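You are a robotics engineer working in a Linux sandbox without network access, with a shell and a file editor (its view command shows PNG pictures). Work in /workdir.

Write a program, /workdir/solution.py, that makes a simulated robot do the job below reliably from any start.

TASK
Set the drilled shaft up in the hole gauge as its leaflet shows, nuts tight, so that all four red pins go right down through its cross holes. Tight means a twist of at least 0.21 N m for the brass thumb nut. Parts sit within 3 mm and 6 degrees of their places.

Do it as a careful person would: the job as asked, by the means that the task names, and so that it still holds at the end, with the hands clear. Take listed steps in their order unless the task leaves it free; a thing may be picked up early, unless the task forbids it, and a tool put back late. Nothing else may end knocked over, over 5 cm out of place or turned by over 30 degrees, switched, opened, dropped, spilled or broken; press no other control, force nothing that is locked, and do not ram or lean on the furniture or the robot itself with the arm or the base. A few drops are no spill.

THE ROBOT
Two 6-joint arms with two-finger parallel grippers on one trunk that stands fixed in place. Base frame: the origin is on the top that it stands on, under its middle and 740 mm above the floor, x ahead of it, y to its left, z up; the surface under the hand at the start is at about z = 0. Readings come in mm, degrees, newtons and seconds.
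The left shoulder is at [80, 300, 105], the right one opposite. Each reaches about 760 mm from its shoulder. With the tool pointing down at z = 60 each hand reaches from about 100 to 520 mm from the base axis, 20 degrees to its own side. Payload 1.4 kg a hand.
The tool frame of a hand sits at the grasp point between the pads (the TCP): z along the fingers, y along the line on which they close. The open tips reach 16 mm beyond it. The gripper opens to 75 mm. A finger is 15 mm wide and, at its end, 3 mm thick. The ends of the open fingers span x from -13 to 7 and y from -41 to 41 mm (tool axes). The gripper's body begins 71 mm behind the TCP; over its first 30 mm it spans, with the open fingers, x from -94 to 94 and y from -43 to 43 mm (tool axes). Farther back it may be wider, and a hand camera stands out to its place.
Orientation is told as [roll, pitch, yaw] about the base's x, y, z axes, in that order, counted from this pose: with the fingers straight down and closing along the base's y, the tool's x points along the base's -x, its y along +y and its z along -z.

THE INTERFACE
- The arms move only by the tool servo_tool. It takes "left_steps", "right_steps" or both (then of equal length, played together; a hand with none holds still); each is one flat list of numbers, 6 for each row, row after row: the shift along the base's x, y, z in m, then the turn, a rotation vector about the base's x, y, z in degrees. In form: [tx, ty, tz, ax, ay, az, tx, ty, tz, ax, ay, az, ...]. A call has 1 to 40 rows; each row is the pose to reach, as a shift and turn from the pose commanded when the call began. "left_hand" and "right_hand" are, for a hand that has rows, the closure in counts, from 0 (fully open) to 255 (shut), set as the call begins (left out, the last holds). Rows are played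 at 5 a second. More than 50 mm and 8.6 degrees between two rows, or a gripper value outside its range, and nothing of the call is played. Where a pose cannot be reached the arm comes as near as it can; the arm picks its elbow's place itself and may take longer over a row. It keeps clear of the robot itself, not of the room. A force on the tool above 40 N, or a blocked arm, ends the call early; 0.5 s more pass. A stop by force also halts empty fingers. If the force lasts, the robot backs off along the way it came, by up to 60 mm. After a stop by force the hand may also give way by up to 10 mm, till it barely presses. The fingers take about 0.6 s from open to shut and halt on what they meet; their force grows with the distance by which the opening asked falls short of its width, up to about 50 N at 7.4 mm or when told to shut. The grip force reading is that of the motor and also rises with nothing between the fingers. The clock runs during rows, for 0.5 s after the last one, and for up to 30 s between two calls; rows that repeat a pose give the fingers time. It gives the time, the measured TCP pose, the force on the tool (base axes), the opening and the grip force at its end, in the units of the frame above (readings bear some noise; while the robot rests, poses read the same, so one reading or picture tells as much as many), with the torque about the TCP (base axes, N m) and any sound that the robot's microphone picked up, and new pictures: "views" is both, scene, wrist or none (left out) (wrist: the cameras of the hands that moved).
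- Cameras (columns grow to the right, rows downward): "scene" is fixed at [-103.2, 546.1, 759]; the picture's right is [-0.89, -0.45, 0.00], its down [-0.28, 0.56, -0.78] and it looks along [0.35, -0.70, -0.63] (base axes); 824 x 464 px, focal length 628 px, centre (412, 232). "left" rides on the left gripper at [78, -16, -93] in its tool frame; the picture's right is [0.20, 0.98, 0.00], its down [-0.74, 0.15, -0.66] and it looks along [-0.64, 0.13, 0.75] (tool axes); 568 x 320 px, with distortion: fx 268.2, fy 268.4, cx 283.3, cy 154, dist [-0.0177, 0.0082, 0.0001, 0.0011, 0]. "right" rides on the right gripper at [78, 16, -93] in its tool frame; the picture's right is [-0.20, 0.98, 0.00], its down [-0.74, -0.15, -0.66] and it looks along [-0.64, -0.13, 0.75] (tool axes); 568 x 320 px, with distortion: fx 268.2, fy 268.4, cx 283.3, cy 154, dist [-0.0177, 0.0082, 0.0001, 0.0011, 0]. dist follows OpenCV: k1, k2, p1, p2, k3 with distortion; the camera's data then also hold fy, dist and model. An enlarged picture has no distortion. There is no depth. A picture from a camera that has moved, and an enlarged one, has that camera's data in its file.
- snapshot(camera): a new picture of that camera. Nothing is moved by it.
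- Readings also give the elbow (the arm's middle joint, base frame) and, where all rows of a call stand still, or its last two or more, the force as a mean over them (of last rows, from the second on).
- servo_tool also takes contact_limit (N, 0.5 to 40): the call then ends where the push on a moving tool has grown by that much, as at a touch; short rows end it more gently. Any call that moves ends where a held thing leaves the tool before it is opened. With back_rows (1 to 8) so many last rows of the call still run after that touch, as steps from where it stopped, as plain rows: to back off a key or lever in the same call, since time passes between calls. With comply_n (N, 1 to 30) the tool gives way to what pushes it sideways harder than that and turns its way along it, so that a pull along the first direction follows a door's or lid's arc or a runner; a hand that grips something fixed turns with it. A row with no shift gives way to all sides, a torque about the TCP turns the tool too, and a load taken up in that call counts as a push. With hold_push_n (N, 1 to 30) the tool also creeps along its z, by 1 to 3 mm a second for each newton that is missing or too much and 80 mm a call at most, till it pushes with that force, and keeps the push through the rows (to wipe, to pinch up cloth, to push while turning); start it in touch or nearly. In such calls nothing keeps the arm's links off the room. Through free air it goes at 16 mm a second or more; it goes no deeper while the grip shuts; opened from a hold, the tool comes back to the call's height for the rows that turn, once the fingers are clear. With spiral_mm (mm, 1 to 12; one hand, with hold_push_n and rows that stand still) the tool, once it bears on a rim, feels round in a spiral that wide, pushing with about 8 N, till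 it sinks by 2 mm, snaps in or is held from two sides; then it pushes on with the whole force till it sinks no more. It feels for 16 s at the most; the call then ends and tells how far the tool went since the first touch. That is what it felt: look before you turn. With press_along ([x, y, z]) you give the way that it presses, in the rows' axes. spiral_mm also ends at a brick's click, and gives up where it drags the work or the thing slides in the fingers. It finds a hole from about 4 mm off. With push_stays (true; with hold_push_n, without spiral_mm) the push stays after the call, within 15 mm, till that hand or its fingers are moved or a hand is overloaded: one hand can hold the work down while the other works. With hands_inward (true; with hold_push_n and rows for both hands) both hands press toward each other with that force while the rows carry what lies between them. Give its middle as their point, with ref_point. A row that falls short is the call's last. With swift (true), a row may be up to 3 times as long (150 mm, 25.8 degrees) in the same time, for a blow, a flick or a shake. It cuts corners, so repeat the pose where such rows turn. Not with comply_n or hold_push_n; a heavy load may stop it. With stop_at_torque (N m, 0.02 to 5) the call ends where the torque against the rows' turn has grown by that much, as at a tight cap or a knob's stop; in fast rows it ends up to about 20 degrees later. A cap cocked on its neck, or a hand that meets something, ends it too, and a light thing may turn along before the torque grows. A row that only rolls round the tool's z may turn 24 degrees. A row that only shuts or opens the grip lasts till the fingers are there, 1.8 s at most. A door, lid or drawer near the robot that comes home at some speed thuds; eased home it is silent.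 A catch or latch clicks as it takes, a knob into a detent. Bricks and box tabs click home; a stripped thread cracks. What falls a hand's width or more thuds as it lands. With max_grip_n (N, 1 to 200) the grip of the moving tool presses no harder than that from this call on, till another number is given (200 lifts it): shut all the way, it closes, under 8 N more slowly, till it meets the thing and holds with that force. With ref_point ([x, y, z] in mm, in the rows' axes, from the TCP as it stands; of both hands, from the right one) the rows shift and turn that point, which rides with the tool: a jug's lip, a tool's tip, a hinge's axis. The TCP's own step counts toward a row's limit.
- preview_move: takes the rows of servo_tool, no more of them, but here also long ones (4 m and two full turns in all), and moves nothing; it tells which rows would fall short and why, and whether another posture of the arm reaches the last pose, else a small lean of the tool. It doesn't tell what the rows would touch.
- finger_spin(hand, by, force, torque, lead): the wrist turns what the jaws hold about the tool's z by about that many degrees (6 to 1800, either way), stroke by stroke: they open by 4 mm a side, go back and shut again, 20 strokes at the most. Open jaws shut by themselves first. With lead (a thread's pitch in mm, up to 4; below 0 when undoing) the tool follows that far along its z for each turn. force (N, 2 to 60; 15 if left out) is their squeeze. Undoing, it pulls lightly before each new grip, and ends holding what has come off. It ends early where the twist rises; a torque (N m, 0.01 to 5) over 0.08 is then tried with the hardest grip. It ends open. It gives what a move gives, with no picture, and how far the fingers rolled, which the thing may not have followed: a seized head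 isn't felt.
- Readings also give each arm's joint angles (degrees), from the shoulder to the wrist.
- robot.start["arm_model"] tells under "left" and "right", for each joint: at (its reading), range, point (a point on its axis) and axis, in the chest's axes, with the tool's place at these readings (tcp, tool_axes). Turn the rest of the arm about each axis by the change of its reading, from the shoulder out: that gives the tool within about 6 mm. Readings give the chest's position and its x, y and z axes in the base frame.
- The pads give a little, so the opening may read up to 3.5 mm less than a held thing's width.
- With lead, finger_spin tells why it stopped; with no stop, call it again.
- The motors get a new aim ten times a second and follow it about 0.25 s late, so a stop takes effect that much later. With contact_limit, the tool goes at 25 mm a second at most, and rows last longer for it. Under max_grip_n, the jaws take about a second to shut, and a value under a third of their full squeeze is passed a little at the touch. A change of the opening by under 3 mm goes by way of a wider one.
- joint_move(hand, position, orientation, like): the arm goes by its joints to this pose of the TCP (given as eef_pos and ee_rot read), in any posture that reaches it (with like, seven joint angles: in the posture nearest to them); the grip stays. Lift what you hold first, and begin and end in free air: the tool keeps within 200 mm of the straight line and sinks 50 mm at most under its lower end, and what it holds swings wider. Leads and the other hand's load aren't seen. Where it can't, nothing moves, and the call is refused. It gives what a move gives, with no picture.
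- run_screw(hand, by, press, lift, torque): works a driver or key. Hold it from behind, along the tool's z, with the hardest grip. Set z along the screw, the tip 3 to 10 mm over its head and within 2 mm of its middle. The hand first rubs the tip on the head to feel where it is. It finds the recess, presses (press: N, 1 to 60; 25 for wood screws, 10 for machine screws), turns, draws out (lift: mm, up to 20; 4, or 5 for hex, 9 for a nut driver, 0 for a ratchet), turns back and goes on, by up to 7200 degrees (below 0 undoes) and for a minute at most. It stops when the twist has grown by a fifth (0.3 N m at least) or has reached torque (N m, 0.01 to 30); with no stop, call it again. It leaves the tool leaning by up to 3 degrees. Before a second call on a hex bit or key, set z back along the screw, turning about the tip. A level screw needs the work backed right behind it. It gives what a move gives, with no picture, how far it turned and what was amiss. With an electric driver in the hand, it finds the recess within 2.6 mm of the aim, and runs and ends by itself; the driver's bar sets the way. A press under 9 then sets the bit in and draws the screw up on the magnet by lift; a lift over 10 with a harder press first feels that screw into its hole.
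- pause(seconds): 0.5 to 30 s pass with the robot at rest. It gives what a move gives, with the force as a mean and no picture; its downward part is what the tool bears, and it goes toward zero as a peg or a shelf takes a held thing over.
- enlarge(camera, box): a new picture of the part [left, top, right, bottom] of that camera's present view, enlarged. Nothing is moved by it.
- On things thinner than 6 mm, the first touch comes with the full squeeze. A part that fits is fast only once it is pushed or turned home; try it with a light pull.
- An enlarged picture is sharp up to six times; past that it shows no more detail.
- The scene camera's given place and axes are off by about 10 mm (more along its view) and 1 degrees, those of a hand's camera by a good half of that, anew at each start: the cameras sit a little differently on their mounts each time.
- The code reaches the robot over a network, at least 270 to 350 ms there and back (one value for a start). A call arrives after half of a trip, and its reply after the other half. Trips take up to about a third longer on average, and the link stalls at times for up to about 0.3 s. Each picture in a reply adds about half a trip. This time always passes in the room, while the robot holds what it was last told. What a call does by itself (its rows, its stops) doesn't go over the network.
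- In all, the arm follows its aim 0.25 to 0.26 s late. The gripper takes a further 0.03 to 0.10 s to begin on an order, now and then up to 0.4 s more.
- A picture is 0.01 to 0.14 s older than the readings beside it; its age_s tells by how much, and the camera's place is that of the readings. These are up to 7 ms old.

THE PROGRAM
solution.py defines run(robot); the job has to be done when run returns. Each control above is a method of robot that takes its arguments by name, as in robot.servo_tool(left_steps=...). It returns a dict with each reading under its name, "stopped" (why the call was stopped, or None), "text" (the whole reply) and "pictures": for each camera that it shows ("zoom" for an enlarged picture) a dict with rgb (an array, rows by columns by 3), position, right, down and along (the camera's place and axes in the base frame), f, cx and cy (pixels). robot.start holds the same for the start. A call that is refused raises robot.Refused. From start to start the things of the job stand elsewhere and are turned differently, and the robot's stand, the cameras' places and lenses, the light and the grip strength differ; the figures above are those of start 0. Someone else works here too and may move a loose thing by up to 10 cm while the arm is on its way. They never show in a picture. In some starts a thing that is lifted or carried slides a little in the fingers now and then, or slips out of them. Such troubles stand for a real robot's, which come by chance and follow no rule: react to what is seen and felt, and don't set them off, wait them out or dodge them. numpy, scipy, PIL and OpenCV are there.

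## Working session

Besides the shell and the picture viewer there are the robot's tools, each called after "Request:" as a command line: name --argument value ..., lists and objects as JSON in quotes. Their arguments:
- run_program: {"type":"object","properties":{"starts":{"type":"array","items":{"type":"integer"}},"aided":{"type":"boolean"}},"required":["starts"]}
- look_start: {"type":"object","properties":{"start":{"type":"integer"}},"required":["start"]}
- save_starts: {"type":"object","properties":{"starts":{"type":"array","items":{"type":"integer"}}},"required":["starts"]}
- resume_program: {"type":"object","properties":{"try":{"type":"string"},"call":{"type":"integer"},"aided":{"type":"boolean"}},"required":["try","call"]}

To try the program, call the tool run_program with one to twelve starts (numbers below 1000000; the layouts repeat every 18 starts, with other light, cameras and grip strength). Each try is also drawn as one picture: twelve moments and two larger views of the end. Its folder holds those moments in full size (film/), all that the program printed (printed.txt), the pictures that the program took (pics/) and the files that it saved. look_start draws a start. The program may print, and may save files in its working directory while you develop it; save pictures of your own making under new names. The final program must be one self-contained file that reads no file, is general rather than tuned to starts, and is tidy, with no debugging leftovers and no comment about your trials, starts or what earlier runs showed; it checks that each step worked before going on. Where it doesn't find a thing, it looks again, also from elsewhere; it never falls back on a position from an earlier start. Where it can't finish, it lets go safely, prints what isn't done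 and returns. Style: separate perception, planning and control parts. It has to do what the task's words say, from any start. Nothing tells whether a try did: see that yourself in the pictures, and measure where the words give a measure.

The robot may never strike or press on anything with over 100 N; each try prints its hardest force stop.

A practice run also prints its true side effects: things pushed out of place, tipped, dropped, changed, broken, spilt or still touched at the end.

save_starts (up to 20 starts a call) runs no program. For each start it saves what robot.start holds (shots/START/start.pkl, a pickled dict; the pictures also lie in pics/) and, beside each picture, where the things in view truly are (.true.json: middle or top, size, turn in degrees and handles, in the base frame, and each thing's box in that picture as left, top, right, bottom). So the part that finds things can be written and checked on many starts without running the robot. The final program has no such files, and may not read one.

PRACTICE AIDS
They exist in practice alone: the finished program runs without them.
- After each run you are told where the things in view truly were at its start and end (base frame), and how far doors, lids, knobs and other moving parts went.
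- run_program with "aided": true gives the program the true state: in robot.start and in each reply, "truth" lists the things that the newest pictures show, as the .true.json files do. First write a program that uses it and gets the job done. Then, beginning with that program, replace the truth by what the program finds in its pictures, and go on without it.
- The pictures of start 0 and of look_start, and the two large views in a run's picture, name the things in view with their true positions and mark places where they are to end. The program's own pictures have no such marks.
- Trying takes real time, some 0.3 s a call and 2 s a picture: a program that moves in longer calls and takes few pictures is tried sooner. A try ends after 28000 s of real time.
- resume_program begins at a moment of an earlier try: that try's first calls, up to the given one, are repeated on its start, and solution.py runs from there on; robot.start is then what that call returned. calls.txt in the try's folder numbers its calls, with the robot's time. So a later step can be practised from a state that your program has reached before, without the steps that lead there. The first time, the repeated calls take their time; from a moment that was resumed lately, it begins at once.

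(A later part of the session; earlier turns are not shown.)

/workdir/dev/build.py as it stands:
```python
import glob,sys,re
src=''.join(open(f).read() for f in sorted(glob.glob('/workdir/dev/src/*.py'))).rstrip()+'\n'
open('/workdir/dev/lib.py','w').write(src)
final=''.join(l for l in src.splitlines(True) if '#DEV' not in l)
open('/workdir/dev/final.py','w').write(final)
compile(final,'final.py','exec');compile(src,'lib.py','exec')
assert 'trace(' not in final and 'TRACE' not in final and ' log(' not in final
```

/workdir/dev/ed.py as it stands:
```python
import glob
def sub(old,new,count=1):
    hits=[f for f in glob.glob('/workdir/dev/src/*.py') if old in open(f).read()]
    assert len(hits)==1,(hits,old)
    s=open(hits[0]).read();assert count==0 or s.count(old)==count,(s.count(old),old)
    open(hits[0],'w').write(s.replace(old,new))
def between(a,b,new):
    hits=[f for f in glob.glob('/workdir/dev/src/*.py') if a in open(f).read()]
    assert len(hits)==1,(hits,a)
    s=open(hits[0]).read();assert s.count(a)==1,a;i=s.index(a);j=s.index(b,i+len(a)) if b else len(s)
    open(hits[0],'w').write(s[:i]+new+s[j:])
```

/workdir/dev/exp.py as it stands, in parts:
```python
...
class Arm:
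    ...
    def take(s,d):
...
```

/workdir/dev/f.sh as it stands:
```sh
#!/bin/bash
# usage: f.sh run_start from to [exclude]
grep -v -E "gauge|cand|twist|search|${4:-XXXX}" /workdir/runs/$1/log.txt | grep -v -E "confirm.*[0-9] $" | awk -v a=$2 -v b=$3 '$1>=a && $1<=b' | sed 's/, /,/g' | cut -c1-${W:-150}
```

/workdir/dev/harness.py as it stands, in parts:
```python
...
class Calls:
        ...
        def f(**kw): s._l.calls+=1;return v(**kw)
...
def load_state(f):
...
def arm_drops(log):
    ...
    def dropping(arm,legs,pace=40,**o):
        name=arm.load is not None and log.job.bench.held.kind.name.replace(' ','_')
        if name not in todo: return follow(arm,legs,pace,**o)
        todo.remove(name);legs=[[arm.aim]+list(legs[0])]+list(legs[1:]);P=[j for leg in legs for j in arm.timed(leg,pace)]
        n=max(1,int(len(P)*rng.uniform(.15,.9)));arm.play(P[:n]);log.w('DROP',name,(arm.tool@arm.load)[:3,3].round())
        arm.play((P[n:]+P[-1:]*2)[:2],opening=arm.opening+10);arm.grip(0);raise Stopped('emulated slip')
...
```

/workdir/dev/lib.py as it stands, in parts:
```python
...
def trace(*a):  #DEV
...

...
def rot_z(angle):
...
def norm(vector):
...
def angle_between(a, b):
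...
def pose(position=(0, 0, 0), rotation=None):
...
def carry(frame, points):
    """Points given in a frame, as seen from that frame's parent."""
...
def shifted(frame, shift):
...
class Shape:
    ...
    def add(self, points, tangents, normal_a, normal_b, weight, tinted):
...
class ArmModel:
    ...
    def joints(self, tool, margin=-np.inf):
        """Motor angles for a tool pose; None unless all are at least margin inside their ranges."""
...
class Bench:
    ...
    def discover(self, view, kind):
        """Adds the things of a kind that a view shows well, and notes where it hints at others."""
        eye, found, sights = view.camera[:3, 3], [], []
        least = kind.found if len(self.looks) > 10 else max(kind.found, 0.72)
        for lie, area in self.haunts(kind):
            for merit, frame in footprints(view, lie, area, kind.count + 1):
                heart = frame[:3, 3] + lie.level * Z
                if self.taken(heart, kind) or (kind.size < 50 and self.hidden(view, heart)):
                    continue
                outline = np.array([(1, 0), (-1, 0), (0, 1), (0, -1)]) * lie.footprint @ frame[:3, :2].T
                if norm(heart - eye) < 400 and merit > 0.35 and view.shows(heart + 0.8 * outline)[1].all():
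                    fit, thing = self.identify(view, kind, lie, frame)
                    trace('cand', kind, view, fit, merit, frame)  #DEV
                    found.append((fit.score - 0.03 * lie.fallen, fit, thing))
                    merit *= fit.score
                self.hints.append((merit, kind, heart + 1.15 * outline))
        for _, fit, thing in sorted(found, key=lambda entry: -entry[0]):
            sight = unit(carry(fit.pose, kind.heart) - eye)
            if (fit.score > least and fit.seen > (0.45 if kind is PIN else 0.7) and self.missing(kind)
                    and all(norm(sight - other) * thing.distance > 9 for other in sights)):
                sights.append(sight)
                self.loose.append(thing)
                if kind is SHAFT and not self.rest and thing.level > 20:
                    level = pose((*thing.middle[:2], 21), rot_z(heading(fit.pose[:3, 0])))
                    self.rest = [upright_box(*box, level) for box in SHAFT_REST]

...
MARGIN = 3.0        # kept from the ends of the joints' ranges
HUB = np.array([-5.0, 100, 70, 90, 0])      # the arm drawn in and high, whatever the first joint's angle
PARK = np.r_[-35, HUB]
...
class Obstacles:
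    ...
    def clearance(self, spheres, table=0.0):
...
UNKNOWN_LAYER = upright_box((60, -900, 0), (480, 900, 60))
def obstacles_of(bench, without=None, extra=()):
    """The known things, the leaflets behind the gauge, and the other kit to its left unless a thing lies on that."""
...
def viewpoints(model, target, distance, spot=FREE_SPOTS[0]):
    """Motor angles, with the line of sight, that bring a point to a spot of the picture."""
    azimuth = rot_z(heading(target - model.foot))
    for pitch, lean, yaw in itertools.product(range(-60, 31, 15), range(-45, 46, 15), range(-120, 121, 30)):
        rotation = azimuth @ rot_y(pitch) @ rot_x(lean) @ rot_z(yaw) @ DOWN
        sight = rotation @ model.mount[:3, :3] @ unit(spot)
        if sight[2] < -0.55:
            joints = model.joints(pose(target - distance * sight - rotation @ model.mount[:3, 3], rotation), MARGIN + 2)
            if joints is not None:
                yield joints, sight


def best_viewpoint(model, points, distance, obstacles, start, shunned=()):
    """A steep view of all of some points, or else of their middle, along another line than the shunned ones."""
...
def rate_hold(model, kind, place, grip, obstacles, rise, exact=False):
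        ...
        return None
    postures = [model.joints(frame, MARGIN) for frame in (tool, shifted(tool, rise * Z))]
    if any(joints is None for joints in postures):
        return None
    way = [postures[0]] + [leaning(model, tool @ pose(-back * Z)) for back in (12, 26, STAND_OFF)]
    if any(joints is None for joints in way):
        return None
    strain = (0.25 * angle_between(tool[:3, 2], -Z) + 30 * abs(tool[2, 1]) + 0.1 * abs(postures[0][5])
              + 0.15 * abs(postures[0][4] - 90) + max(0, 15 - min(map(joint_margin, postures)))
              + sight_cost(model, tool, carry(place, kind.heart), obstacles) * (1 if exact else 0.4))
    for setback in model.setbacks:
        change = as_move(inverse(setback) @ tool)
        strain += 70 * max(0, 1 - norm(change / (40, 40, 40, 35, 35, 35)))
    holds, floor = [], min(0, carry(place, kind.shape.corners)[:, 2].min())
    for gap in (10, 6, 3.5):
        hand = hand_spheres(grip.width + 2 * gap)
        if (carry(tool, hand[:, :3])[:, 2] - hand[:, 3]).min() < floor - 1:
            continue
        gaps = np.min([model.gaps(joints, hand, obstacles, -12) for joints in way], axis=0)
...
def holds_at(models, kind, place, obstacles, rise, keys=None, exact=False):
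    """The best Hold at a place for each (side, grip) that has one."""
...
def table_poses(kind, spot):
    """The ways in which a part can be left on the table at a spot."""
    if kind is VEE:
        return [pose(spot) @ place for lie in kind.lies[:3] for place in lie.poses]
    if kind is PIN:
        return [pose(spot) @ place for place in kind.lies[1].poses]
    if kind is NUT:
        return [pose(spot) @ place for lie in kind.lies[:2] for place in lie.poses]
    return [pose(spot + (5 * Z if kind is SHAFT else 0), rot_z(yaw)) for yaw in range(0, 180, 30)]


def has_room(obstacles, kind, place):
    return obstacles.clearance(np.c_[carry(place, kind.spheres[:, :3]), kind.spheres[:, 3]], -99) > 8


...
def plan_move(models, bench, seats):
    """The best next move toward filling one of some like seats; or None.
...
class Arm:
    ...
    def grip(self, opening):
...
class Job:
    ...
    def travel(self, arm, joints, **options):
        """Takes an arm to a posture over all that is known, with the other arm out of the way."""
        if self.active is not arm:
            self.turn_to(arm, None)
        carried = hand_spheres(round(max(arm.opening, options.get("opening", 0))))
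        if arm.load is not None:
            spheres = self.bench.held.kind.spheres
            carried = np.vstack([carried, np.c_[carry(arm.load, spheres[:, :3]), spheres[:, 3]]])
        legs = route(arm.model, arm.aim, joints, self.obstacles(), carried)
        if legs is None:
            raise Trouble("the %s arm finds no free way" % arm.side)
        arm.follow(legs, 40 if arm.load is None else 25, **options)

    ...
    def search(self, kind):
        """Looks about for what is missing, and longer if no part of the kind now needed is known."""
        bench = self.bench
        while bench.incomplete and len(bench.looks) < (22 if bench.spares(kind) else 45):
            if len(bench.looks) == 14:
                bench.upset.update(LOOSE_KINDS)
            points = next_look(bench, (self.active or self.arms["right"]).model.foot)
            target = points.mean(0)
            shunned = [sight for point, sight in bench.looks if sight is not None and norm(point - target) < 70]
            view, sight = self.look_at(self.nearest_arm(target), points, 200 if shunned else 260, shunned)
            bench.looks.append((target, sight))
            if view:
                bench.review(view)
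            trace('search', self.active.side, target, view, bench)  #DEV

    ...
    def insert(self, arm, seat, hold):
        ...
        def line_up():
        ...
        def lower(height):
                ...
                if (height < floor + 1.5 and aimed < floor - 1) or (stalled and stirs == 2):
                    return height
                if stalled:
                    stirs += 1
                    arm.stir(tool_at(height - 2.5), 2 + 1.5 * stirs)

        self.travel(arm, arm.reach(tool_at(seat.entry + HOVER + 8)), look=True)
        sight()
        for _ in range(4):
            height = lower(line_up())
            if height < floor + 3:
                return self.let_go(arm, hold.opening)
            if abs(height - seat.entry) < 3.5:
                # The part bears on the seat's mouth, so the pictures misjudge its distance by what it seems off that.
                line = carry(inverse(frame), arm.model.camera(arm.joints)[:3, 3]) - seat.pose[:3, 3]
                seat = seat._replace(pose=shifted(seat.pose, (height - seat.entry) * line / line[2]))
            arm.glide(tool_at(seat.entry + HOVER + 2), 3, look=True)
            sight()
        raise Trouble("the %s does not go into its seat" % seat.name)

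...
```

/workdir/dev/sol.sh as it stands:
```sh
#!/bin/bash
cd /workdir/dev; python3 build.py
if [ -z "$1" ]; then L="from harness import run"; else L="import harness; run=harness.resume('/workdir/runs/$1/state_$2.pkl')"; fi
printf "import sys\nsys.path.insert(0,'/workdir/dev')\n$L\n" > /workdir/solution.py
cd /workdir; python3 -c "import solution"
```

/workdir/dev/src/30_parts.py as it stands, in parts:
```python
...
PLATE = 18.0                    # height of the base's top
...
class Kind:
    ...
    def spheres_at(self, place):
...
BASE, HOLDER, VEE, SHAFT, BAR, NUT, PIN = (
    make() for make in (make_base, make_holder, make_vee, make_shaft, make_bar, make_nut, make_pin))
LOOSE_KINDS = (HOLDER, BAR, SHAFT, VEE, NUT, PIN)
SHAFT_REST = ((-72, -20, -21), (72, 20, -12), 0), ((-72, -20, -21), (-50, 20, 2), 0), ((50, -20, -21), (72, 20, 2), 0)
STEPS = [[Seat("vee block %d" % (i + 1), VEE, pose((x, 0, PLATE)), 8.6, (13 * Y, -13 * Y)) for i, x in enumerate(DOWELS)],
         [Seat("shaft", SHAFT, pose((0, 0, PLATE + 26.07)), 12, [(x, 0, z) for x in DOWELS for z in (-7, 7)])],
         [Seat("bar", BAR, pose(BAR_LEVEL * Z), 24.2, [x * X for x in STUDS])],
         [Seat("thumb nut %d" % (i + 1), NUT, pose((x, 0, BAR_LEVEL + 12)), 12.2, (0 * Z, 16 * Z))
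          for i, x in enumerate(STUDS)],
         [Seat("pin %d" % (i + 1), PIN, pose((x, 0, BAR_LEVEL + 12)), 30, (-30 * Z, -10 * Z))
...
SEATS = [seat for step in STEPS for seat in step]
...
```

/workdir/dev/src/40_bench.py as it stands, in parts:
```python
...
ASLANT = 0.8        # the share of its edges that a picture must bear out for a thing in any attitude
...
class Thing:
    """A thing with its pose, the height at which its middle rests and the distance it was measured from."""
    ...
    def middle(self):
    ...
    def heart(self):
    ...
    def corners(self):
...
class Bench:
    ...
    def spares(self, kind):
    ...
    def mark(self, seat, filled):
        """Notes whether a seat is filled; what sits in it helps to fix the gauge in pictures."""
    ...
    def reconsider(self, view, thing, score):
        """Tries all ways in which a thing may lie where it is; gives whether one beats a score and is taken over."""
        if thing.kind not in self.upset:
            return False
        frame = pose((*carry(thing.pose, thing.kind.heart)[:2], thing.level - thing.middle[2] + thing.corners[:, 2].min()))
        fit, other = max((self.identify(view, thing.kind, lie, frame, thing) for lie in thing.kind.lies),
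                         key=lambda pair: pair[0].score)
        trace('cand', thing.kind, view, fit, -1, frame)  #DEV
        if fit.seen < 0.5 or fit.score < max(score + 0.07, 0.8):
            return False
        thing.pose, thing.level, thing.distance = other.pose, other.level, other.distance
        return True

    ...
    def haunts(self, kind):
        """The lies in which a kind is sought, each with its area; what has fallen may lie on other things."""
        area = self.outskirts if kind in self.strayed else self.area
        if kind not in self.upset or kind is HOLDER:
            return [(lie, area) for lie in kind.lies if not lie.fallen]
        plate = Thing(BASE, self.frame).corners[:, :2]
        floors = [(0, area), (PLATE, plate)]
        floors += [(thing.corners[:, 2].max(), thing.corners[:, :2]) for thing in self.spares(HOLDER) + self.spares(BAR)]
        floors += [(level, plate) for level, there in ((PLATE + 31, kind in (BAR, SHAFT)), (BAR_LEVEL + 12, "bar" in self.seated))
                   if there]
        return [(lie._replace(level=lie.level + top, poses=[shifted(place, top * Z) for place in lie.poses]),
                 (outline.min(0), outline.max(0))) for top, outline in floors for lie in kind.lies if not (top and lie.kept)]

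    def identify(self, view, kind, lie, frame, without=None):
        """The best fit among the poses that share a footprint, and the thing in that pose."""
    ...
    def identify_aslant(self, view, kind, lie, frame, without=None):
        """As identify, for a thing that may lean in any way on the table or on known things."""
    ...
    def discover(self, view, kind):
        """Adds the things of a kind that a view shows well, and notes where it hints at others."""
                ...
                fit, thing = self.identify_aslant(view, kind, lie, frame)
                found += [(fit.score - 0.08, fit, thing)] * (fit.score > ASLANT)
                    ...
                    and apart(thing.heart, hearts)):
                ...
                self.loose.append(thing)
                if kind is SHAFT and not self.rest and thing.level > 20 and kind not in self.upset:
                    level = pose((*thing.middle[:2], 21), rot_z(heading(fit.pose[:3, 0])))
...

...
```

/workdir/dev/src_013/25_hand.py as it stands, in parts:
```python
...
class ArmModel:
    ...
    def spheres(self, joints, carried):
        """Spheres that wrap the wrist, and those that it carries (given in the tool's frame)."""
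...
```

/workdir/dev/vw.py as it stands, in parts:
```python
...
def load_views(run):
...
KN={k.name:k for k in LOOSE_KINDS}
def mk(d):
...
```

```bash
cd /workdir/dev; python3 - <<'E'
from ed import *
sub(" and thing.level > 20 and kind not in self.upset:"," and thing.level > 20:")
sub("LOOSE_KINDS = (HOLDER, BAR, SHAFT, VEE, NUT, PIN)","PARTS = (BAR, SHAFT, VEE, NUT, PIN)\nLOOSE_KINDS = (HOLDER,) + PARTS")
sub("if kind not in self.upset or kind is HOLDER:","if kind not in self.upset:")
sub("bench.upset.update(LOOSE_KINDS)","bench.upset.update(PARTS)")
between('''        if thing.kind not in self.upset:
            return False
        frame =''','''        thing.pose, thing.level, thing.distance = other''','''        kind = thing.kind
        if kind not in self.upset:
            return False
        frame = pose((*thing.heart[:2], thing.level - thing.middle[2] + thing.corners[:, 2].min()))
        fit, other = max((self.identify(view, kind, lie, frame, thing) for lie in kind.lies), key=lambda pair: pair[0].score)
        trace('cand', thing.kind, view, fit, -1, frame)  #DEV
        if fit.score < ASLANT:
            fit, other = self.identify_aslant(view, kind, kind.lies[0], frame, thing)
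        if fit.seen < 0.5 or fit.score < max(score + 0.07, ASLANT):
            return False
''')
sub('''obstacles.clearance(np.c_[carry(place, kind.spheres[:, :3]), kind.spheres[:, 3]], -99) > 8''','''obstacles.clearance(kind.spheres_at(place), -99) > 8''')
sub('''            spheres = self.bench.held.kind.spheres
            carried = np.vstack([carried, np.c_[carry(arm.load, spheres[:, :3]), spheres[:, 3]]])
''','''            carried = np.vstack([carried, self.bench.held.kind.spheres_at(arm.load)])
''')
E
python3 build.py; cat > t_a.py <<'E'
from vw import *
import time
V=load_views('027_start52');ims=[]
seen=set()
for d in V:
    if d['tag']=='cand' and d['n']>150 and norm(d['guess'][:2,3]-(307,-185))<12 and len(d['pics'])==3:
        key=tuple(d['joints'].round())
        if key in seen: continue
        seen.add(key)
        v,b=mk(d);t=time.time();b.upset.add(VEE);b.strayed.add(VEE);n=len(b.loose)
        b.discover(v,VEE)
        print(d['n'],[(th.middle.round(1),th.pose[2,:3]) for th in b.loose[n:]],'t %.1f'%(time.time()-t))
        if d['n']<160: keep=b.loose[n]
st=load_state('/workdir/runs/027_start52/state_308.pkl');b=st['bench'];b.loose.append(keep)
t=time.time();m=plan_move(st['models'],b,STEPS[0]);print(time.time()-t)
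print(m and (m.side,m.cost,m.thing is keep,m.take.cost,m.take.opening,m.grip.width,m.seat,(m.take.pose@m.grip.tool)[:3,2]))
E
python3 t_a.py
```

```text
Traceback (most recent call last):
  File "/workdir/dev/t_a.py", line 11, in <module>
    b.discover(v,VEE)
    ~~~~~~~~~~^^^^^^^
  File "/workdir/dev/lib.py", line 1274, in discover
    found += [(fit.score - 0.08, fit, thing)] * (fit.score > ASLANT)
             ~~~~~~~~~~~~~~~~~~~~~~~~~~~~~~~~~^~~~~~~~~~~~~~~~~~~~~~
TypeError: can't multiply sequence by non-int of type 'numpy.bool'
```

```bash
cd /workdir/dev; python3 - <<'E'
from ed import *
sub('''                found += [(fit.score - 0.08, fit, thing)] * (fit.score > ASLANT)
''','''                if fit.score > ASLANT:
                    found.append((fit.score - 0.08, fit, thing))
''')
E
python3 build.py; python3 t_a.py
```

```text
155 [(array([ 308. , -184.7,   33.5]), array([ 0.84, -0.02,  0.54]))] t 5.5
163 [(array([ 307. , -183.5,   34. ]), array([ 0.83, -0.01,  0.56]))] t 5.1
177 [(array([ 307.8, -184.3,   34.1]), array([ 0.83, -0.  ,  0.56]))] t 5.0
185 [(array([ 307.4, -184.7,   34.1]), array([ 0.82, -0.  ,  0.57]))] t 5.0
193 [(array([ 306.8, -183.9,   34.7]), array([ 0.83, -0.01,  0.55]))] t 10.6
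270 [(array([ 307.1, -186.3,   33.8]), array([ 0.83, -0.02,  0.55]))] t 9.7
457 [] t 6.0
489 [(array([ 317.8, -178.8,   33.2]), array([ 0., -0.,  1.]))] t 5.5
529 [(array([ 317.6, -177.7,   34.6]), array([ 0.  , -0.01,  1.  ]))] t 5.4
0.6532979011535645
('right', np.float64(60.165939291555866), True, np.float64(44.02541258391979), 66, 46, Seat(name='vee block 2', kind=<lib.Kind object at 0x7fd19ea24190>, pose=array([[  1. ,   0. ,   0. , -61.2],
       [  0. ,   1. ,   0. ,   0. ],
       [  0. ,   0. ,   1. ,  18. ],
       [  0. ,   0. ,   0. ,   1. ]]), entry=8.6, feelers=(array([ 0., 13.,  0.]), array([ -0., -13.,  -0.]))), array([ 0.09, -0.44, -0.89]))
```

```bash
cd /workdir/dev; ls ../runs/027_start43/*.pkl ../runs/027_start50/*.pkl | tr '\n' ' '; cat > t_mc.py <<'E'
from vw import *
import time,sys
rng=np.random.default_rng(int(sys.argv[2]));run=sys.argv[1];N=int(sys.argv[3])
files=sorted(glob.glob('/workdir/runs/%s/state_*.pkl'%run),key=lambda f:int(f.split('_')[-1][:-4]))
st=load_state(files[0]);models=st['models'];b0=st['bench']
for name in sys.argv[4:]:
  kind=KN[name.replace('_',' ')];step=[s for s in STEPS if s[0].kind is kind][0];res=[]
  for it in range(N):
    b=copy.copy(b0);b.loose=list(b0.loose);b.seated={};k=rng.integers(len(step))
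    for s in SEATS[:SEATS.index(step[k])]:
        b.mark(s,True);b.loose.remove(b.spares(s.kind)[0])
    for t in b.spares(kind): b.loose.remove(t)
    seat=step[k]
    while True:
        xy=seat.pose[:2,3]+rng.normal(0,40,2);on=abs(xy[0])<125 and abs(xy[1])<45
        lie=[l for l in kind.lies if not l.kept][rng.integers(len([l for l in kind.lies if not l.kept]))]
        P=b.frame@pose((*xy,PLATE*on),rot_z(rng.uniform(0,360)))@lie.poses[rng.integers(len(lie.poses))]
        S=kind.spheres_at(shifted(P,1*Z));
        if obstacles_of(b).clearance(S,-99)>0: break
    t=Thing(kind,P);b.loose.append(t);t0=time.time()
    takes=holds_at(models,kind,P,obstacles_of(b,t),12)
    m=plan_move(models,b,step[k:]) if takes else None
    res.append(m is not None)
    if m is None or m.take.cost>120: print(name,'xy',xy.round(),'up',P[2,:3].round(1),'takes',len(takes),m and round(m.take.cost),'t %.0f'%(time.time()-t0),flush=True)
  print(name,'ok',np.mean(res))
E
timeout 550 python3 t_mc.py 027_start43 1 30 vee_block thumb_nut > /tmp/o1 & timeout 550 python3 t_mc.py 027_start43 2 30 pin shaft > /tmp/o2; wait; cat /tmp/o1 /tmp/o2
```

```text
../runs/027_start43/plays.pkl ../runs/027_start43/state_104.pkl ../runs/027_start43/state_129.pkl ../runs/027_start43/state_156.pkl ../runs/027_start43/state_178.pkl ../runs/027_start43/state_184.pkl ../runs/027_start43/state_215.pkl ../runs/027_start43/state_318.pkl ../runs/027_start43/state_427.pkl ../runs/027_start43/state_458.pkl ../runs/027_start43/state_485.pkl ../runs/027_start43/state_512.pkl ../runs/027_start43/state_70.pkl ../runs/027_start43/state_87.pkl ../runs/027_start43/views.pkl ../runs/027_start50/plays.pkl ../runs/027_start50/state_107.pkl ../runs/027_start50/state_132.pkl ../runs/027_start50/state_138.pkl ../runs/027_start50/state_161.pkl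 ../runs/027_start50/state_192.pkl ../runs/027_start50/state_217.pkl ../runs/027_start50/state_336.pkl ../runs/027_start50/state_461.pkl ../runs/027_start50/state_477.pkl ../runs/027_start50/state_508.pkl ../runs/027_start50/state_538.pkl ../runs/027_start50/state_564.pkl ../runs/027_start50/state_69.pkl ../runs/027_start50/state_90.pkl ../runs/027_start50/views.pkl vee_block xy [-100.  -44.] up [ 0.  0. -1.] takes 22 None t 20
vee_block xy [-115.   25.] up [ 0.  0. -1.] takes 24 129 t 4
vee_block ok 0.9666666666666667
thumb_nut ok 1.0
pin xy [-28. -22.] up [-1.  0.  0.] takes 16 159 t 11
pin xy [ 35. -24.] up [-1.  0.  0.] takes 14 121 t 13
pin xy [36.  4.] up [-1.  0.  0.] takes 0 None t 1
pin xy [31. -7.] up [-1.  0.  0.] takes 1 201 t 8
pin xy [ 9. 19.] up [-1.  0.  0.] takes 8 199 t 9
pin xy [-17.  -5.] up [-1.  0.  0.] takes 1 200 t 13
pin xy [-14.   6.] up [-1.  0.  0.] takes 1 209 t 14
pin xy [-37. -17.] up [-1.  0.  0.] takes 11 175 t 9
pin xy [ 26. -18.] up [-1.  0.  0.] takes 13 144 t 15
pin xy [ 56. -36.] up [-1.  0.  0.] takes 19 178 t 14
pin xy [26. 11.] up [-1.  0.  0.] takes 1 180 t 9
pin xy [-1. 12.] up [-1.  0.  0.] takes 7 129 t 8
pin xy [22. 30.] up [-1.  0.  0.] takes 11 128 t 9
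pin xy [11. 23.] up [-1.  0.  0.] takes 11 161 t 9
pin ok 0.9666666666666667
shaft xy [ 20. -23.] up [0.  0.9 0.5] takes 44 143 t 12
shaft xy [ 6. 34.] up [ 0.   0.9 -0.5] takes 46 138 t 11
shaft xy [20. 12.] up [0.  0.9 0.5] takes 40 175 t 11
shaft xy [-23.   3.] up [ 0.   0.9 -0.5] takes 38 134 t 11
shaft xy [-32.  -4.] up [ 0.   0.9 -0.5] takes 35 125 t 13
shaft xy [-21.  27.] up [ 0.   0.9 -0.5] takes 43 128 t 11
shaft xy [-41. -22.] up [0.  0.9 0.5] takes 19 126 t 13
```

```bash
cd /workdir/dev; python3 - <<'E'
from ed import *
between('''    if kind is VEE:
        return [pose(spot) @ place''','''    return [pose(spot + (5 * Z''','''    lies = {VEE: VEE.lies, PIN: PIN.lies[1:], NUT: NUT.lies[:2] + NUT.lies[3:]}
    if kind in lies:
        return [pose(spot) @ place for lie in lies[kind] for place in lie.poses]
''')
sub('''        for _ in range(4):
            height = lower(line_up())
            if height < floor + 3:
''','''        for allowed in (3 if seat.kind is SHAFT else 5, 5, 6, 6):
            height = lower(line_up())
            if height < np.clip(seat.entry - 3, floor + 3, floor + allowed):
''')
sub('''            if joints is not None:
                yield joints, sight
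''','''            if joints is not None and joints[0] < INWARD:
                yield joints, sight
''')
sub('''HUB = np.array(''','''INWARD = 80.0       # turned farther than this by its first joint, an arm comes close to the mast
HUB = np.array(''')
sub('''+ max(0, 15 - min(map(joint_margin, postures)))
''','''+ max(0, 15 - min(map(joint_margin, postures)))
              + max(0, postures[0][0] - INWARD)
''')
E
python3 build.py
python3 - <<'E'
s=open('/workdir/dev/harness.py').read()
s=s.replace("n=max(1,int(len(P)*rng.uniform(.15,.9)))","n=max(1,int(len(P)*rng.uniform(*((.62,.92) if 'late' in todo else (.15,.9)))))")
open('/workdir/dev/harness.py','w').write(s)
E
cat > t_a.py <<'E'
from vw import *
st=load_state('/workdir/runs/027_start52/state_308.pkl');b=st['bench'];ob=obstacles_of(b,None,[UNKNOWN_LAYER])
for side,m in st['models'].items():
  for x in (0,40,80,120):
    row=[]
    for y in range(-300,301,50):
        j,s=best_viewpoint(m,[np.array([x,y,10.])],260,ob,PARK);row.append('  - ' if j is None else '%4.0f'%angle_between(s,-Z))
    print(side,x,*row)
E
python3 t_a.py
```

```text
right 0   37   57   45   37    8   24   24   24   14   10   16   43   39
right 40   53   31   37   37    8   10   10   24   10   10   13   50   39
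right 80   39   30   30   24    8   10   10   10   10    8   13   46   31
right 120   26   16   16   29    8   10   10   10   10   16   27   27   39
left 0   52   39   14    9    9   23   24   27   13    7    5   46   37
left 40   53   27   14    9    9   19    9   13    7    4    7   17   31
left 80   35   24    9    7    9    9    9    7    7   29   18   22   37
left 120   27   14    9    7    9    9    7    7    7   28   18   27   49
```

```bash
cd /workdir/dev; echo "vee_block shaft bar thumb_nut pin late" > drops.txt; ./sol.sh
```

```text
(no output)
```

Request:
run_program --starts '[52,56,57,58,59,60]'

```text
start 52: the program ran to its end; ended at 2360 s after 824 calls; force stops 0; side effects: none; picture: runs/030_start52/film.png
truly, at the start (base frame, mm): vee block middle [261.0, -485.0, 15.0], turned -51.0 degrees; drilled shaft middle [427.0, -135.0, 21.0], turned -90.0 degrees; gauge bar middle [414.0, -389.0, 6.0], turned -94.0 degrees; check pin middle [149.0, -4.0, 7.0], turned 162.0 degrees; check pin middle [292.0, 3.0, 30.0], turned -14.0 degrees; check pin middle [103.0, -169.0, 7.0], turned -123.0 degrees; brass thumb nut middle [319.0, -424.0, 8.0], turned 101.0 degrees; brass thumb nut middle [336.0, -487.0, 8.0], turned -2.0 degrees; top plate middle [382.0, 310.0, 5.0], turned -90.0 degrees; roller shaft middle [382.0, 168.0, 75.0], turned 90.0 degrees; hole gauge base middle [286.0, -260.0, 39.0], turned -90.0 degrees; roller shaft middle [382.0, 452.0, 75.0], turned 90.0 degrees; feed roller leaflet middle [570.0, 310.0, 133.0], turned -90.0 degrees; feed unit base middle [261.0, 310.0, 63.0], turned -90.0 degrees; toothed pulley middle [322.0, 168.0, 15.0], turned 90.0 degrees; single shaft rest middle [426.0,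 -135.0, 12.0], turned -90.0 degrees
truly, at the end (base frame, mm): vee block middle [287.0, -199.0, 33.0], turned -90.0 degrees; vee block middle [286.0, -321.0, 33.0], turned -90.0 degrees; gauge bar middle [287.0, -260.0, 59.0], turned 90.0 degrees; check pin middle [287.0, -221.0, 60.0], turned 79.0 degrees; check pin middle [287.0, -273.0, 60.0], turned 96.0 degrees; check pin middle [286.0, -299.0, 60.0], turned 35.0 degrees; check pin middle [287.0, -247.0, 60.0], turned -2.0 degrees; brass thumb nut middle [286.0, -361.0, 73.0], turned -148.0 degrees; brass thumb nut middle [287.0, -159.0, 73.0], turned 81.0 degrees; roller shaft middle [382.0, 452.0, 75.0], turned 90.0 degrees; toothed pulley middle [322.0, 452.0, 15.0], turned 90.0 degrees; bronze bush middle [202.0, 452.0, 17.0], turned 90.0 degrees; kitting board middle [292.0, 508.0, 17.0], turned -90.0 degrees; feed unit base middle [261.0, 310.0, 63.0], turned -90.0 degrees; top plate middle [382.0, 310.0, 5.0], turned -90.0 degrees; hole gauge base middle [286.0, -260.0, 39.0], turned -90.0 degrees
Trying again: emulated slip
Trying again: the vee block 1 does not go into its seat
Trying again: the right arm was stopped in row 39 (right hand): the held thing left the tool; the commanded pose is now the measured one
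Trying again: emulated slip
Trying again: emulated slip
Trying again: emulated slip
Trying again: emulated slip
The shaft is set up, with all four pins down.
seated 10 clock 2359.8

start 56: the program ran to its end; ended at 1874 s after 680 calls; force stops 0; side effects: none; picture: runs/030_start56/film.png
truly, at the start (base frame, mm): vee block middle [167.0, 57.0, 15.0], turned 70.0 degrees; vee block middle [193.0, -267.0, 15.0], turned 148.0 degrees; drilled shaft middle [433.0, 120.0, 21.0], turned -74.0 degrees; gauge bar middle [444.0, -255.0, 6.0], turned 96.0 degrees; check pin middle [256.0, 187.0, 7.0], turned 150.0 degrees; check pin middle [345.0, 204.0, 7.0], turned 113.0 degrees; brass thumb nut middle [345.0, -281.0, 8.0], turned 72.0 degrees; brass thumb nut middle [372.0, -189.0, 8.0], turned 44.0 degrees; long pillar middle [382.0, 256.0, 52.0], turned 90.0 degrees; roller shaft middle [382.0, 368.0, 75.0], turned 90.0 degrees; thumb nut middle [322.0, 256.0, 16.0], turned 90.0 degrees; toothed pulley middle [322.0, 368.0, 15.0], turned 90.0 degrees; kitting board middle [292.0, 312.0, 17.0], turned -90.0 degrees; feed roller middle [262.0, 312.0, 19.0], turned 90.0 degrees; short sleeve middle [262.0, 368.0, 23.0], turned 90.0 degrees; pin holder middle [311.0, 140.0, 18.0], turned -90.0 degrees
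truly, at the end (base frame, mm): vee block middle [287.0, 1.0, 33.0], turned 90.0 degrees; vee block middle [287.0, -121.0, 33.0], turned 90.0 degrees; gauge bar middle [287.0, -60.0, 59.0], turned 90.0 degrees; check pin middle [287.0, -47.0, 60.0], turned 105.0 degrees; check pin middle [287.0, -21.0, 60.0], turned -118.0 degrees; check pin middle [286.0, -99.0, 60.0], turned 98.0 degrees; check pin middle [287.0, -73.0, 60.0], turned 86.0 degrees; brass thumb nut middle [286.0, 41.0, 73.0], turned 104.0 degrees; brass thumb nut middle [286.0, -161.0, 73.0], turned 165.0 degrees; roller shaft middle [382.0, 368.0, 75.0], turned 90.0 degrees; feed unit base middle [261.0, 510.0, 63.0], turned -90.0 degrees; short sleeve middle [262.0, 368.0, 23.0], turned 90.0 degrees; toothed pulley middle [322.0, 368.0, 15.0], turned 90.0 degrees; bronze bush middle [202.0, 368.0, 17.0], turned 90.0 degrees; top plate middle [381.0, 510.0, 5.0], turned -90.0 degrees; feed roller middle [262.0, 312.0, 19.0], turned 90.0 degrees
Trying again: emulated slip
Trying again: the right arm fell short of a pose
Trying again: emulated slip
Trying again: emulated slip
Trying again: emulated slip
Trying again: the fingers did not close on the pin
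Trying again: emulated slip
Trying again: no hand can bring in the pin
Trying again: the fingers do not get round the pin
Trying again: the fingers do not get round the pin
The shaft is set up, with all four pins down.
seated 10 clock 1873.8

start 57: the program ran to its end; ended at 1874 s after 666 calls; force stops 0; side effects: none; picture: runs/030_start57/film.png
truly, at the start (base frame, mm): vee block middle [158.0, 1.0, 15.0], turned 166.0 degrees; vee block middle [416.0, -62.0, 15.0], turned -116.0 degrees; drilled shaft middle [417.0, 65.0, 21.0], turned -88.0 degrees; gauge bar middle [430.0, -260.0, 6.0], turned -89.0 degrees; check pin middle [169.0, 188.0, 7.0], turned 109.0 degrees; check pin middle [351.0, 185.0, 30.0], turned 77.0 degrees; check pin middle [134.0, 98.0, 7.0], turned -144.0 degrees; check pin middle [322.0, 125.0, 30.0], turned -90.0 degrees; brass thumb nut middle [291.0, -263.0, 8.0], turned -119.0 degrees; brass thumb nut middle [233.0, -336.0, 8.0], turned 22.0 degrees; long pillar middle [382.0, 256.0, 52.0], turned 90.0 degrees; roller shaft middle [382.0, 368.0, 75.0], turned 90.0 degrees; toothed pulley middle [322.0, 368.0, 15.0], turned 90.0 degrees; kitting board middle [292.0, 312.0, 17.0], turned -90.0 degrees; feed roller middle [262.0, 312.0, 19.0], turned 90.0 degrees; pin holder middle [324.0, 169.0, 18.0], turned -103.0 degrees
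truly, at the end (base frame, mm): vee block middle [287.0, 1.0, 33.0], turned -90.0 degrees; vee block middle [286.0, -121.0, 33.0], turned 90.0 degrees; gauge bar middle [287.0, -60.0, 59.0], turned -90.0 degrees; check pin middle [286.0, -99.0, 60.0], turned -82.0 degrees; check pin middle [287.0, -21.0, 60.0], turned -12.0 degrees; check pin middle [287.0, -47.0, 60.0], turned 98.0 degrees; check pin middle [286.0, -73.0, 60.0], turned -135.0 degrees; brass thumb nut middle [286.0, 41.0, 73.0], turned -80.0 degrees; brass thumb nut middle [287.0, -161.0, 73.0], turned 10.0 degrees; short sleeve middle [262.0, 368.0, 23.0], turned 90.0 degrees; feed unit base middle [261.0, 510.0, 63.0], turned -90.0 degrees; toothed pulley middle [322.0, 368.0, 15.0], turned 90.0 degrees; bronze bush middle [202.0, 368.0, 17.0], turned 90.0 degrees; top plate middle [381.0, 510.0, 5.0], turned -90.0 degrees; kitting board middle [292.0, 312.0, 17.0], turned -90.0 degrees; long pillar middle [382.0, 256.0, 52.0], turned 90.0 degrees
Trying again: emulated slip
Trying again: emulated slip
Trying again: emulated slip
Trying again: emulated slip
Trying again: emulated slip
The shaft is set up, with all four pins down.
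seated 10 clock 1873.6

start 58: the program ran to its end; ended at 2029 s after 764 calls; force stops 0; side effects: none; picture: runs/030_start58/film.png
truly, at the start (base frame, mm): vee block middle [372.0, -48.0, 15.0], turned 106.0 degrees; vee block middle [239.0, -249.0, 15.0], turned -15.0 degrees; drilled shaft middle [427.0, 65.0, 21.0], turned -90.0 degrees; gauge bar middle [427.0, -190.0, 6.0], turned -90.0 degrees; check pin middle [117.0, 136.0, 7.0], turned -96.0 degrees; check pin middle [369.0, 157.0, 30.0], turned 81.0 degrees; check pin middle [319.0, 120.0, 30.0], turned 81.0 degrees; check pin middle [363.0, 114.0, 30.0], turned 81.0 degrees; brass thumb nut middle [348.0, -259.0, 8.0], turned 134.0 degrees; brass thumb nut middle [284.0, -318.0, 8.0], turned -166.0 degrees; long pillar middle [382.0, 256.0, 52.0], turned 90.0 degrees; roller shaft middle [382.0, 368.0, 75.0], turned 90.0 degrees; thumb nut middle [322.0, 256.0, 16.0], turned 90.0 degrees; toothed pulley middle [322.0, 368.0, 15.0], turned 90.0 degrees; kitting board middle [292.0, 312.0, 17.0], turned -90.0 degrees; feed roller middle [262.0, 312.0, 19.0], turned 90.0 degrees
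truly, at the end (base frame, mm): vee block middle [287.0, 1.0, 33.0], turned -90.0 degrees; vee block middle [287.0, -121.0, 33.0], turned 90.0 degrees; gauge bar middle [287.0, -60.0, 59.0], turned -90.0 degrees; check pin middle [287.0, -99.0, 60.0], turned 49.0 degrees; check pin middle [287.0, -21.0, 60.0], turned 115.0 degrees; check pin middle [286.0, -73.0, 60.0], turned 12.0 degrees; check pin middle [287.0, -47.0, 60.0], turned -39.0 degrees; brass thumb nut middle [287.0, 41.0, 73.0], turned 176.0 degrees; brass thumb nut middle [286.0, -161.0, 73.0], turned -116.0 degrees; feed unit base middle [261.0, 510.0, 63.0], turned -90.0 degrees; roller shaft middle [382.0, 368.0, 75.0], turned 90.0 degrees; short sleeve middle [262.0, 368.0, 23.0], turned 90.0 degrees; toothed pulley middle [322.0, 368.0, 15.0], turned 90.0 degrees; bronze bush middle [202.0, 368.0, 17.0], turned 90.0 degrees; top plate middle [381.0, 510.0, 5.0], turned -90.0 degrees; feed roller middle [262.0, 312.0, 19.0], turned 90.0 degrees
Trying again: emulated slip
Trying again: the fingers do not get round the vee block
Trying again: emulated slip
Trying again: emulated slip
Trying again: emulated slip
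Trying again: the right arm was stopped in row 8 (right hand): the held thing left the tool; the commanded pose is now the measured one
Trying again: emulated slip
Trying again: no hand can bring in the pin
Trying again: the fingers do not get round the pin
Trying again: no hand can bring in the pin
Trying again: no hand can bring in the pin
The shaft is set up, with all four pins down.
seated 10 clock 2029.3

start 59: the program ran to its end; ended at 1028 s after 347 calls; force stops 0; side effects: none; picture: runs/030_start59/film.png
truly, at the start (base frame, mm): vee block middle [150.0, -221.0, 15.0], turned -21.0 degrees; drilled shaft middle [384.0, 157.0, 21.0], turned -102.0 degrees; gauge bar middle [401.0, -139.0, 6.0], turned -89.0 degrees; check pin middle [98.0, 176.0, 7.0], turned -25.0 degrees; check pin middle [316.0, 233.0, 7.0], turned 163.0 degrees; check pin middle [239.0, 168.0, 30.0], turned 90.0 degrees; check pin middle [300.0, 145.0, 7.0], turned -45.0 degrees; brass thumb nut middle [333.0, -119.0, 8.0], turned -18.0 degrees; brass thumb nut middle [294.0, -242.0, 8.0], turned -18.0 degrees; long pillar middle [332.0, 306.0, 52.0], turned 90.0 degrees; roller shaft middle [332.0, 418.0, 75.0], turned 90.0 degrees; thumb nut middle [272.0, 306.0, 16.0], turned 90.0 degrees; single shaft rest middle [384.0, 157.0, 12.0], turned -102.0 degrees; pin holder middle [261.0, 190.0, 18.0], turned -90.0 degrees; kitting board middle [242.0, 362.0, 17.0], turned -90.0 degrees; feed roller middle [212.0, 362.0, 19.0], turned 90.0 degrees
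truly, at the end (base frame, mm): vee block middle [236.0, -71.0, 33.0], turned 90.0 degrees; vee block middle [237.0, 51.0, 33.0], turned 90.0 degrees; drilled shaft middle [236.0, -10.0, 44.0], turned -90.0 degrees; gauge bar middle [299.0, -19.0, 6.0], turned -91.0 degrees; check pin middle [98.0, 176.0, 7.0], turned -25.0 degrees; check pin middle [316.0, 233.0, 7.0], turned 163.0 degrees; check pin middle [239.0, 168.0, 30.0], turned 90.0 degrees; check pin middle [300.0, 145.0, 7.0], turned -45.0 degrees; brass thumb nut middle [335.0, -118.0, 8.0], turned -16.0 degrees; brass thumb nut middle [294.0, -242.0, 8.0], turned -18.0 degrees; roller shaft middle [332.0, 418.0, 75.0], turned 90.0 degrees; toothed pulley middle [272.0, 418.0, 15.0], turned 90.0 degrees; short sleeve middle [212.0, 418.0, 23.0], turned 90.0 degrees; feed roller middle [212.0, 362.0, 19.0], turned 90.0 degrees; kitting board middle [242.0, 362.0, 17.0], turned -90.0 degrees; long pillar middle [332.0, 306.0, 52.0], turned 90.0 degrees
Trying again: emulated slip
Trying again: emulated slip
Trying again: emulated slip
Trying again: the fingers do not get round the bar
Trying again: the fingers do not get round the bar
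Trying again: the fingers do not get round the bar
Trying again: the fingers do not get round the bar
Trying again: the fingers do not get round the bar
Trying again: the fingers do not get round the bar
Trying again: the fingers do not get round the bar
Trying again: the fingers do not get round the bar
Trying again: the fingers do not get round the bar
Trying again: the fingers do not get round the bar
Trying again: the fingers do not get round the bar
Trying again: the fingers do not get round the bar
Trying again: the fingers do not get round the bar
Trying again: the fingers do not get round the bar
Stopping: too many tries at the bar
Not done: bar, thumb nut 1, thumb nut 2, pin 1, pin 2, pin 3, pin 4
seated 3 clock 1027.3

start 60: the program ran to its end; ended at 2506 s after 905 calls; force stops 0; side effects: none; picture: runs/030_start60/film.png
truly, at the start (base frame, mm): vee block middle [397.0, -338.0, 15.0], turned -69.0 degrees; vee block middle [242.0, -255.0, 15.0], turned -19.0 degrees; drilled shaft middle [415.0, 55.0, 21.0], turned -88.0 degrees; gauge bar middle [420.0, -175.0, 6.0], turned -90.0 degrees; check pin middle [127.0, 123.0, 7.0], turned -32.0 degrees; check pin middle [333.0, 162.0, 30.0], turned 90.0 degrees; check pin middle [289.0, 118.0, 30.0], turned 90.0 degrees; check pin middle [341.0, 88.0, 7.0], turned -78.0 degrees; brass thumb nut middle [368.0, -131.0, 8.0], turned 124.0 degrees; brass thumb nut middle [357.0, -231.0, 8.0], turned 162.0 degrees; long pillar middle [381.0, 256.0, 52.0], turned 90.0 degrees; roller shaft middle [381.0, 368.0, 75.0], turned 90.0 degrees; toothed pulley middle [321.0, 368.0, 15.0], turned 90.0 degrees; kitting board middle [291.0, 312.0, 17.0], turned -90.0 degrees; feed roller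 middle [261.0, 312.0, 19.0], turned 90.0 degrees; short sleeve middle [261.0, 368.0, 23.0], turned 90.0 degrees
truly, at the end (base frame, mm): vee block middle [287.0, -121.0, 33.0], turned 90.0 degrees; vee block middle [287.0, 1.0, 33.0], turned 90.0 degrees; gauge bar middle [286.0, -60.0, 59.0], turned -90.0 degrees; check pin middle [287.0, -73.0, 60.0], turned 92.0 degrees; check pin middle [287.0, -21.0, 60.0], turned 32.0 degrees; check pin middle [287.0, -47.0, 60.0], turned 32.0 degrees; check pin middle [287.0, -99.0, 60.0], turned -170.0 degrees; brass thumb nut middle [287.0, 41.0, 73.0], turned 148.0 degrees; brass thumb nut middle [287.0, -161.0, 73.0], turned 153.0 degrees; roller shaft middle [381.0, 368.0, 75.0], turned 90.0 degrees; short sleeve middle [261.0, 368.0, 23.0], turned 90.0 degrees; feed unit base middle [261.0, 510.0, 63.0], turned -90.0 degrees; toothed pulley middle [321.0, 368.0, 15.0], turned 90.0 degrees; bronze bush middle [201.0, 368.0, 17.0], turned 90.0 degrees; feed roller middle [261.0, 312.0, 19.0], turned 90.0 degrees; top plate middle [381.0, 510.0, 5.0], turned -90.0 degrees
Trying again: the right arm was stopped in row 18 (right hand): the held thing left the tool; the commanded pose is now the measured one
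Trying again: the right arm was stopped in row 24 (right hand): the held thing left the tool; the commanded pose is now the measured one
Trying again: the vee block 2 cannot be lined up
Trying again: emulated slip
Trying again: emulated slip
Trying again: emulated slip
Trying again: emulated slip
The shaft is set up, with all four pins down.
seated 10 clock 2506.1
```

```bash
cd /workdir/dev; grep -E "MOVE|TROUBLE|DROP" ../runs/030_start59/log.txt | cut -c1-150 | sed -n 8,24p; W=150 ./f.sh 030_start59 640 720 | head -40
```

```text
 411 TROUBLE emulated slip
 437 MOVE call 155 real 339 shaft right c64 from [246.  -3.  51.] tilt -19>40 open 30>30 w10 short 0
 517 MOVE call 180 real 389 bar right c41 from [ 400. -138.    1.] tilt 1>0 open 35>48 w28 short 0
 543 DROP bar [249. -14. 107.]
 546 TROUBLE emulated slip
 573 MOVE call 202 real 426 bar right c125 from [298. -19.   2.] tilt 1>0 open 35>48 w28 short 0
 600 TROUBLE the fingers do not get round the bar
 605 MOVE call 210 real 448 bar left c123 from [299. -19.   1.] tilt 1>0 open 35>48 w28 short 0
 632 TROUBLE the fingers do not get round the bar
 637 MOVE call 219 real 471 bar right c218 from [298. -18.  -1.] tilt 1>0 open 35>48 w28 short 0
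 666 TROUBLE the fingers do not get round the bar
 672 MOVE call 230 real 493 bar left c194 from [299. -19.   0.] tilt 1>0 open 35>48 w28 short 0
 699 TROUBLE the fingers do not get round the bar
 704 MOVE call 239 real 510 bar right c285 from [298. -17.  -1.] tilt 2>0 open 35>48 w28 short 0
 733 TROUBLE the fingers do not get round the bar
 739 MOVE call 250 real 527 bar left c269 from [299. -19.   0.] tilt 1>0 open 35>48 w28 short 0
 766 TROUBLE the fingers do not get round the bar
 651     confirm bar s0.83 v0.68 [297.7,-18.2,1.3] 165.3 #134
 660     at grip bar s0.86 v0.71  [1.1,0.1,17.0] #135
 662     at grip bar s0.90 v0.69  [0.9,0.1,17.3] #136
 666     at grip bar s0.88 v0.72  [0.8,0.1,17.1] #137
 666 TROUBLE the fingers do not get round the bar
 672 MOVE call 230 real 493 bar left c194 from [299. -19.   0.] tilt 1>0 open 35>48 w28 short 0
 685     confirm bar s0.89 v0.61 [296.4,-18.0,-0.2] 179.7 #138
 694     at grip bar s0.84 v0.75  [1.0,0.4,17.2] #139
 697     at grip bar s0.78 v0.75  [0.8,0.3,17.6] #140
 699     at grip bar s0.83 v0.75  [0.8,0.4,17.7] #141
 699 TROUBLE the fingers do not get round the bar
 704 MOVE call 239 real 510 bar right c285 from [298. -17.  -1.] tilt 2>0 open 35>48 w28 short 0
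 718     confirm bar s0.86 v0.65 [297.8,-18.3,0.8] 163.6 #142
```

```bash
cd /workdir/runs/030_start59; python3 /workdir/dev/mont.py a 1 1.0 ov/134.jpg ov/135.jpg
```

```text
(no output)
```

View /workdir/pics/a.png

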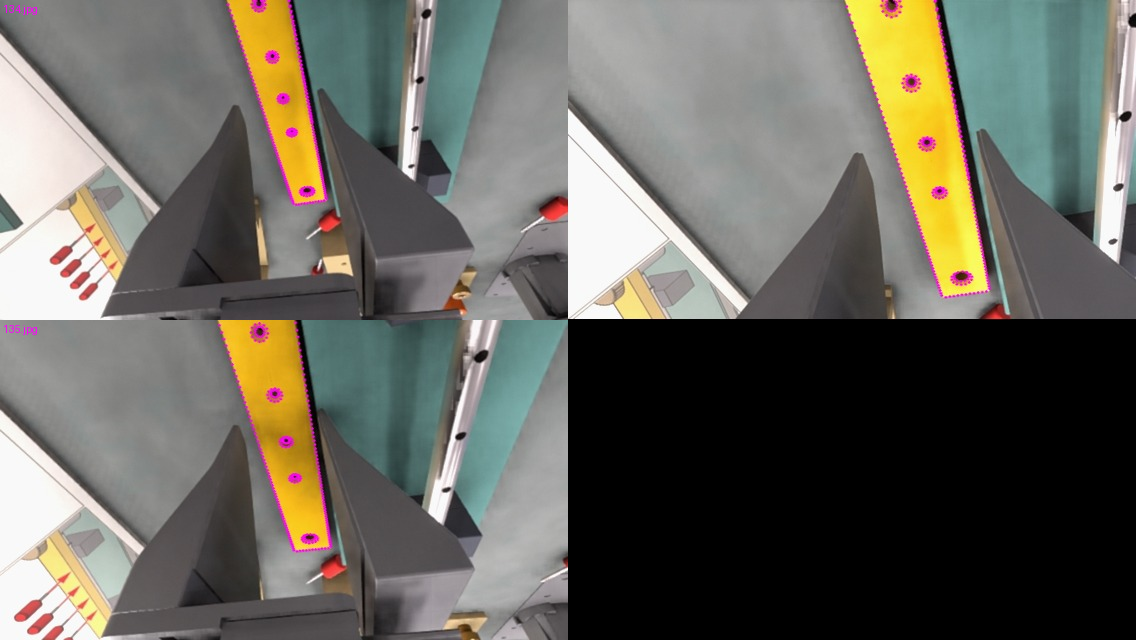

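```bash
cd /workdir/dev; for s in 56 58; do echo == $s; grep -E "MOVE|TROUBLE|DROP|short r" ../runs/030_start$s/log.txt | cut -c1-150 | awk '/pin/{f=1} f' | head -22; done; grep -E "short r" ../runs/030_start5*/log.txt | cut -c1-250
```

```text
== 56
1280 MOVE call 472 real 1043 pin 1 right c294 from [306.  94.   7.] tilt 15>0 open 21>34 w14 relay [ 335. -259.    7.]
1332 TROUBLE the fingers did not close on the pin
1337 MOVE call 485 real 1107 pin 1 left c246 from [342. 213.   7.] tilt -21>-15 open 21>34 w14 relay [150.  26.   7.]
1389 DROP pin [152.  27. 134.]
1392 TROUBLE emulated slip
1401 MOVE call 506 real 1163 pin 2 left c174 from [250. 197.   7.] tilt -20>70 open 21>34 w14 short 8
1493 MOVE call 536 real 1231 pin 3 left c109 from [203. 118.   6.] tilt -20>70 open 34>34 w14 short 4
1570 MOVE call 565 real 1297 pin 4 right c77 from [129.  27.   7.] tilt -35>55 open 34>21 w14 short 0
1654 MOVE call 597 real 1360 pin 1 None
1654 TROUBLE no hand can bring in the pin
1660 MOVE call 601 real 1371 pin 1 left c316 from [308.  95.   8.] tilt 15>0 open 21>34 w14 relay [155.  32.   7.]
1698 TROUBLE the fingers do not get round the pin
1703 MOVE call 613 real 1416 pin 1 left c369 from [306.  95.   7.] tilt 15>0 open 21>34 w14 relay [155. -43.   7.]
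1725 TROUBLE the fingers do not get round the pin
1730 MOVE call 624 real 1458 pin 1 right c352 from [305.  94.   6.] tilt 15>0 open 21>34 w14 relay [ 335. -259.    7.]
1791 MOVE call 644 real 1516 pin 1 right c85 from [ 333. -257.    6.] tilt -35>55 open 34>26 w14 short 0
== 58
1553 MOVE call 581 real 1277 pin 2 left c103 from [108. 136.   9.] tilt -21>70 open 34>34 w14 short 8
1589 DROP pin [239.  55. 121.]
1592 TROUBLE emulated slip
1602 MOVE call 598 real 1316 pin 4 left c94 from [366. 155.  35.] tilt 1>0 open 34>34 w14 short 0
1683 MOVE call 628 real 1379 pin 2 left c98 from [359. 111.  34.] tilt -14>-15 open 34>34 w14 short 0
1749 MOVE call 654 real 1425 pin 1 left c63 from [316. 121.  35.] tilt -15>-15 open 34>34 w14 short 0
1811 MOVE call 680 real 1467 pin 3 None
1811 TROUBLE no hand can bring in the pin
1819 MOVE call 684 real 1476 pin 3 right c302 from [330.  92.   8.] tilt -18>-10 open 21>34 w14 relay [ 360. -265.    7.]
1856 TROUBLE the fingers do not get round the pin
1862 MOVE call 697 real 1506 pin 3 None
1862 TROUBLE no hand can bring in the pin
1870 MOVE call 701 real 1515 pin 3 None
1870 TROUBLE no hand can bring in the pin
1876 MOVE call 705 real 1525 pin 3 left c316 from [328.  93.   7.] tilt -18>-10 open 21>34 w14 relay [155.   1.   7.]
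1930 MOVE call 721 real 1553 pin 3 left c78 from [153.  -1.   6.] tilt -34>55 open 34>26 w14 short 0
../runs/030_start56/log.txt: 359 short row 30 (row 30: joint 4 at its end (1 is at the shoulder); short by 8.0 mm and 4.0 degrees) [69.0, 31.8, 59.6, 87.6, 88.0, 5.1]
```

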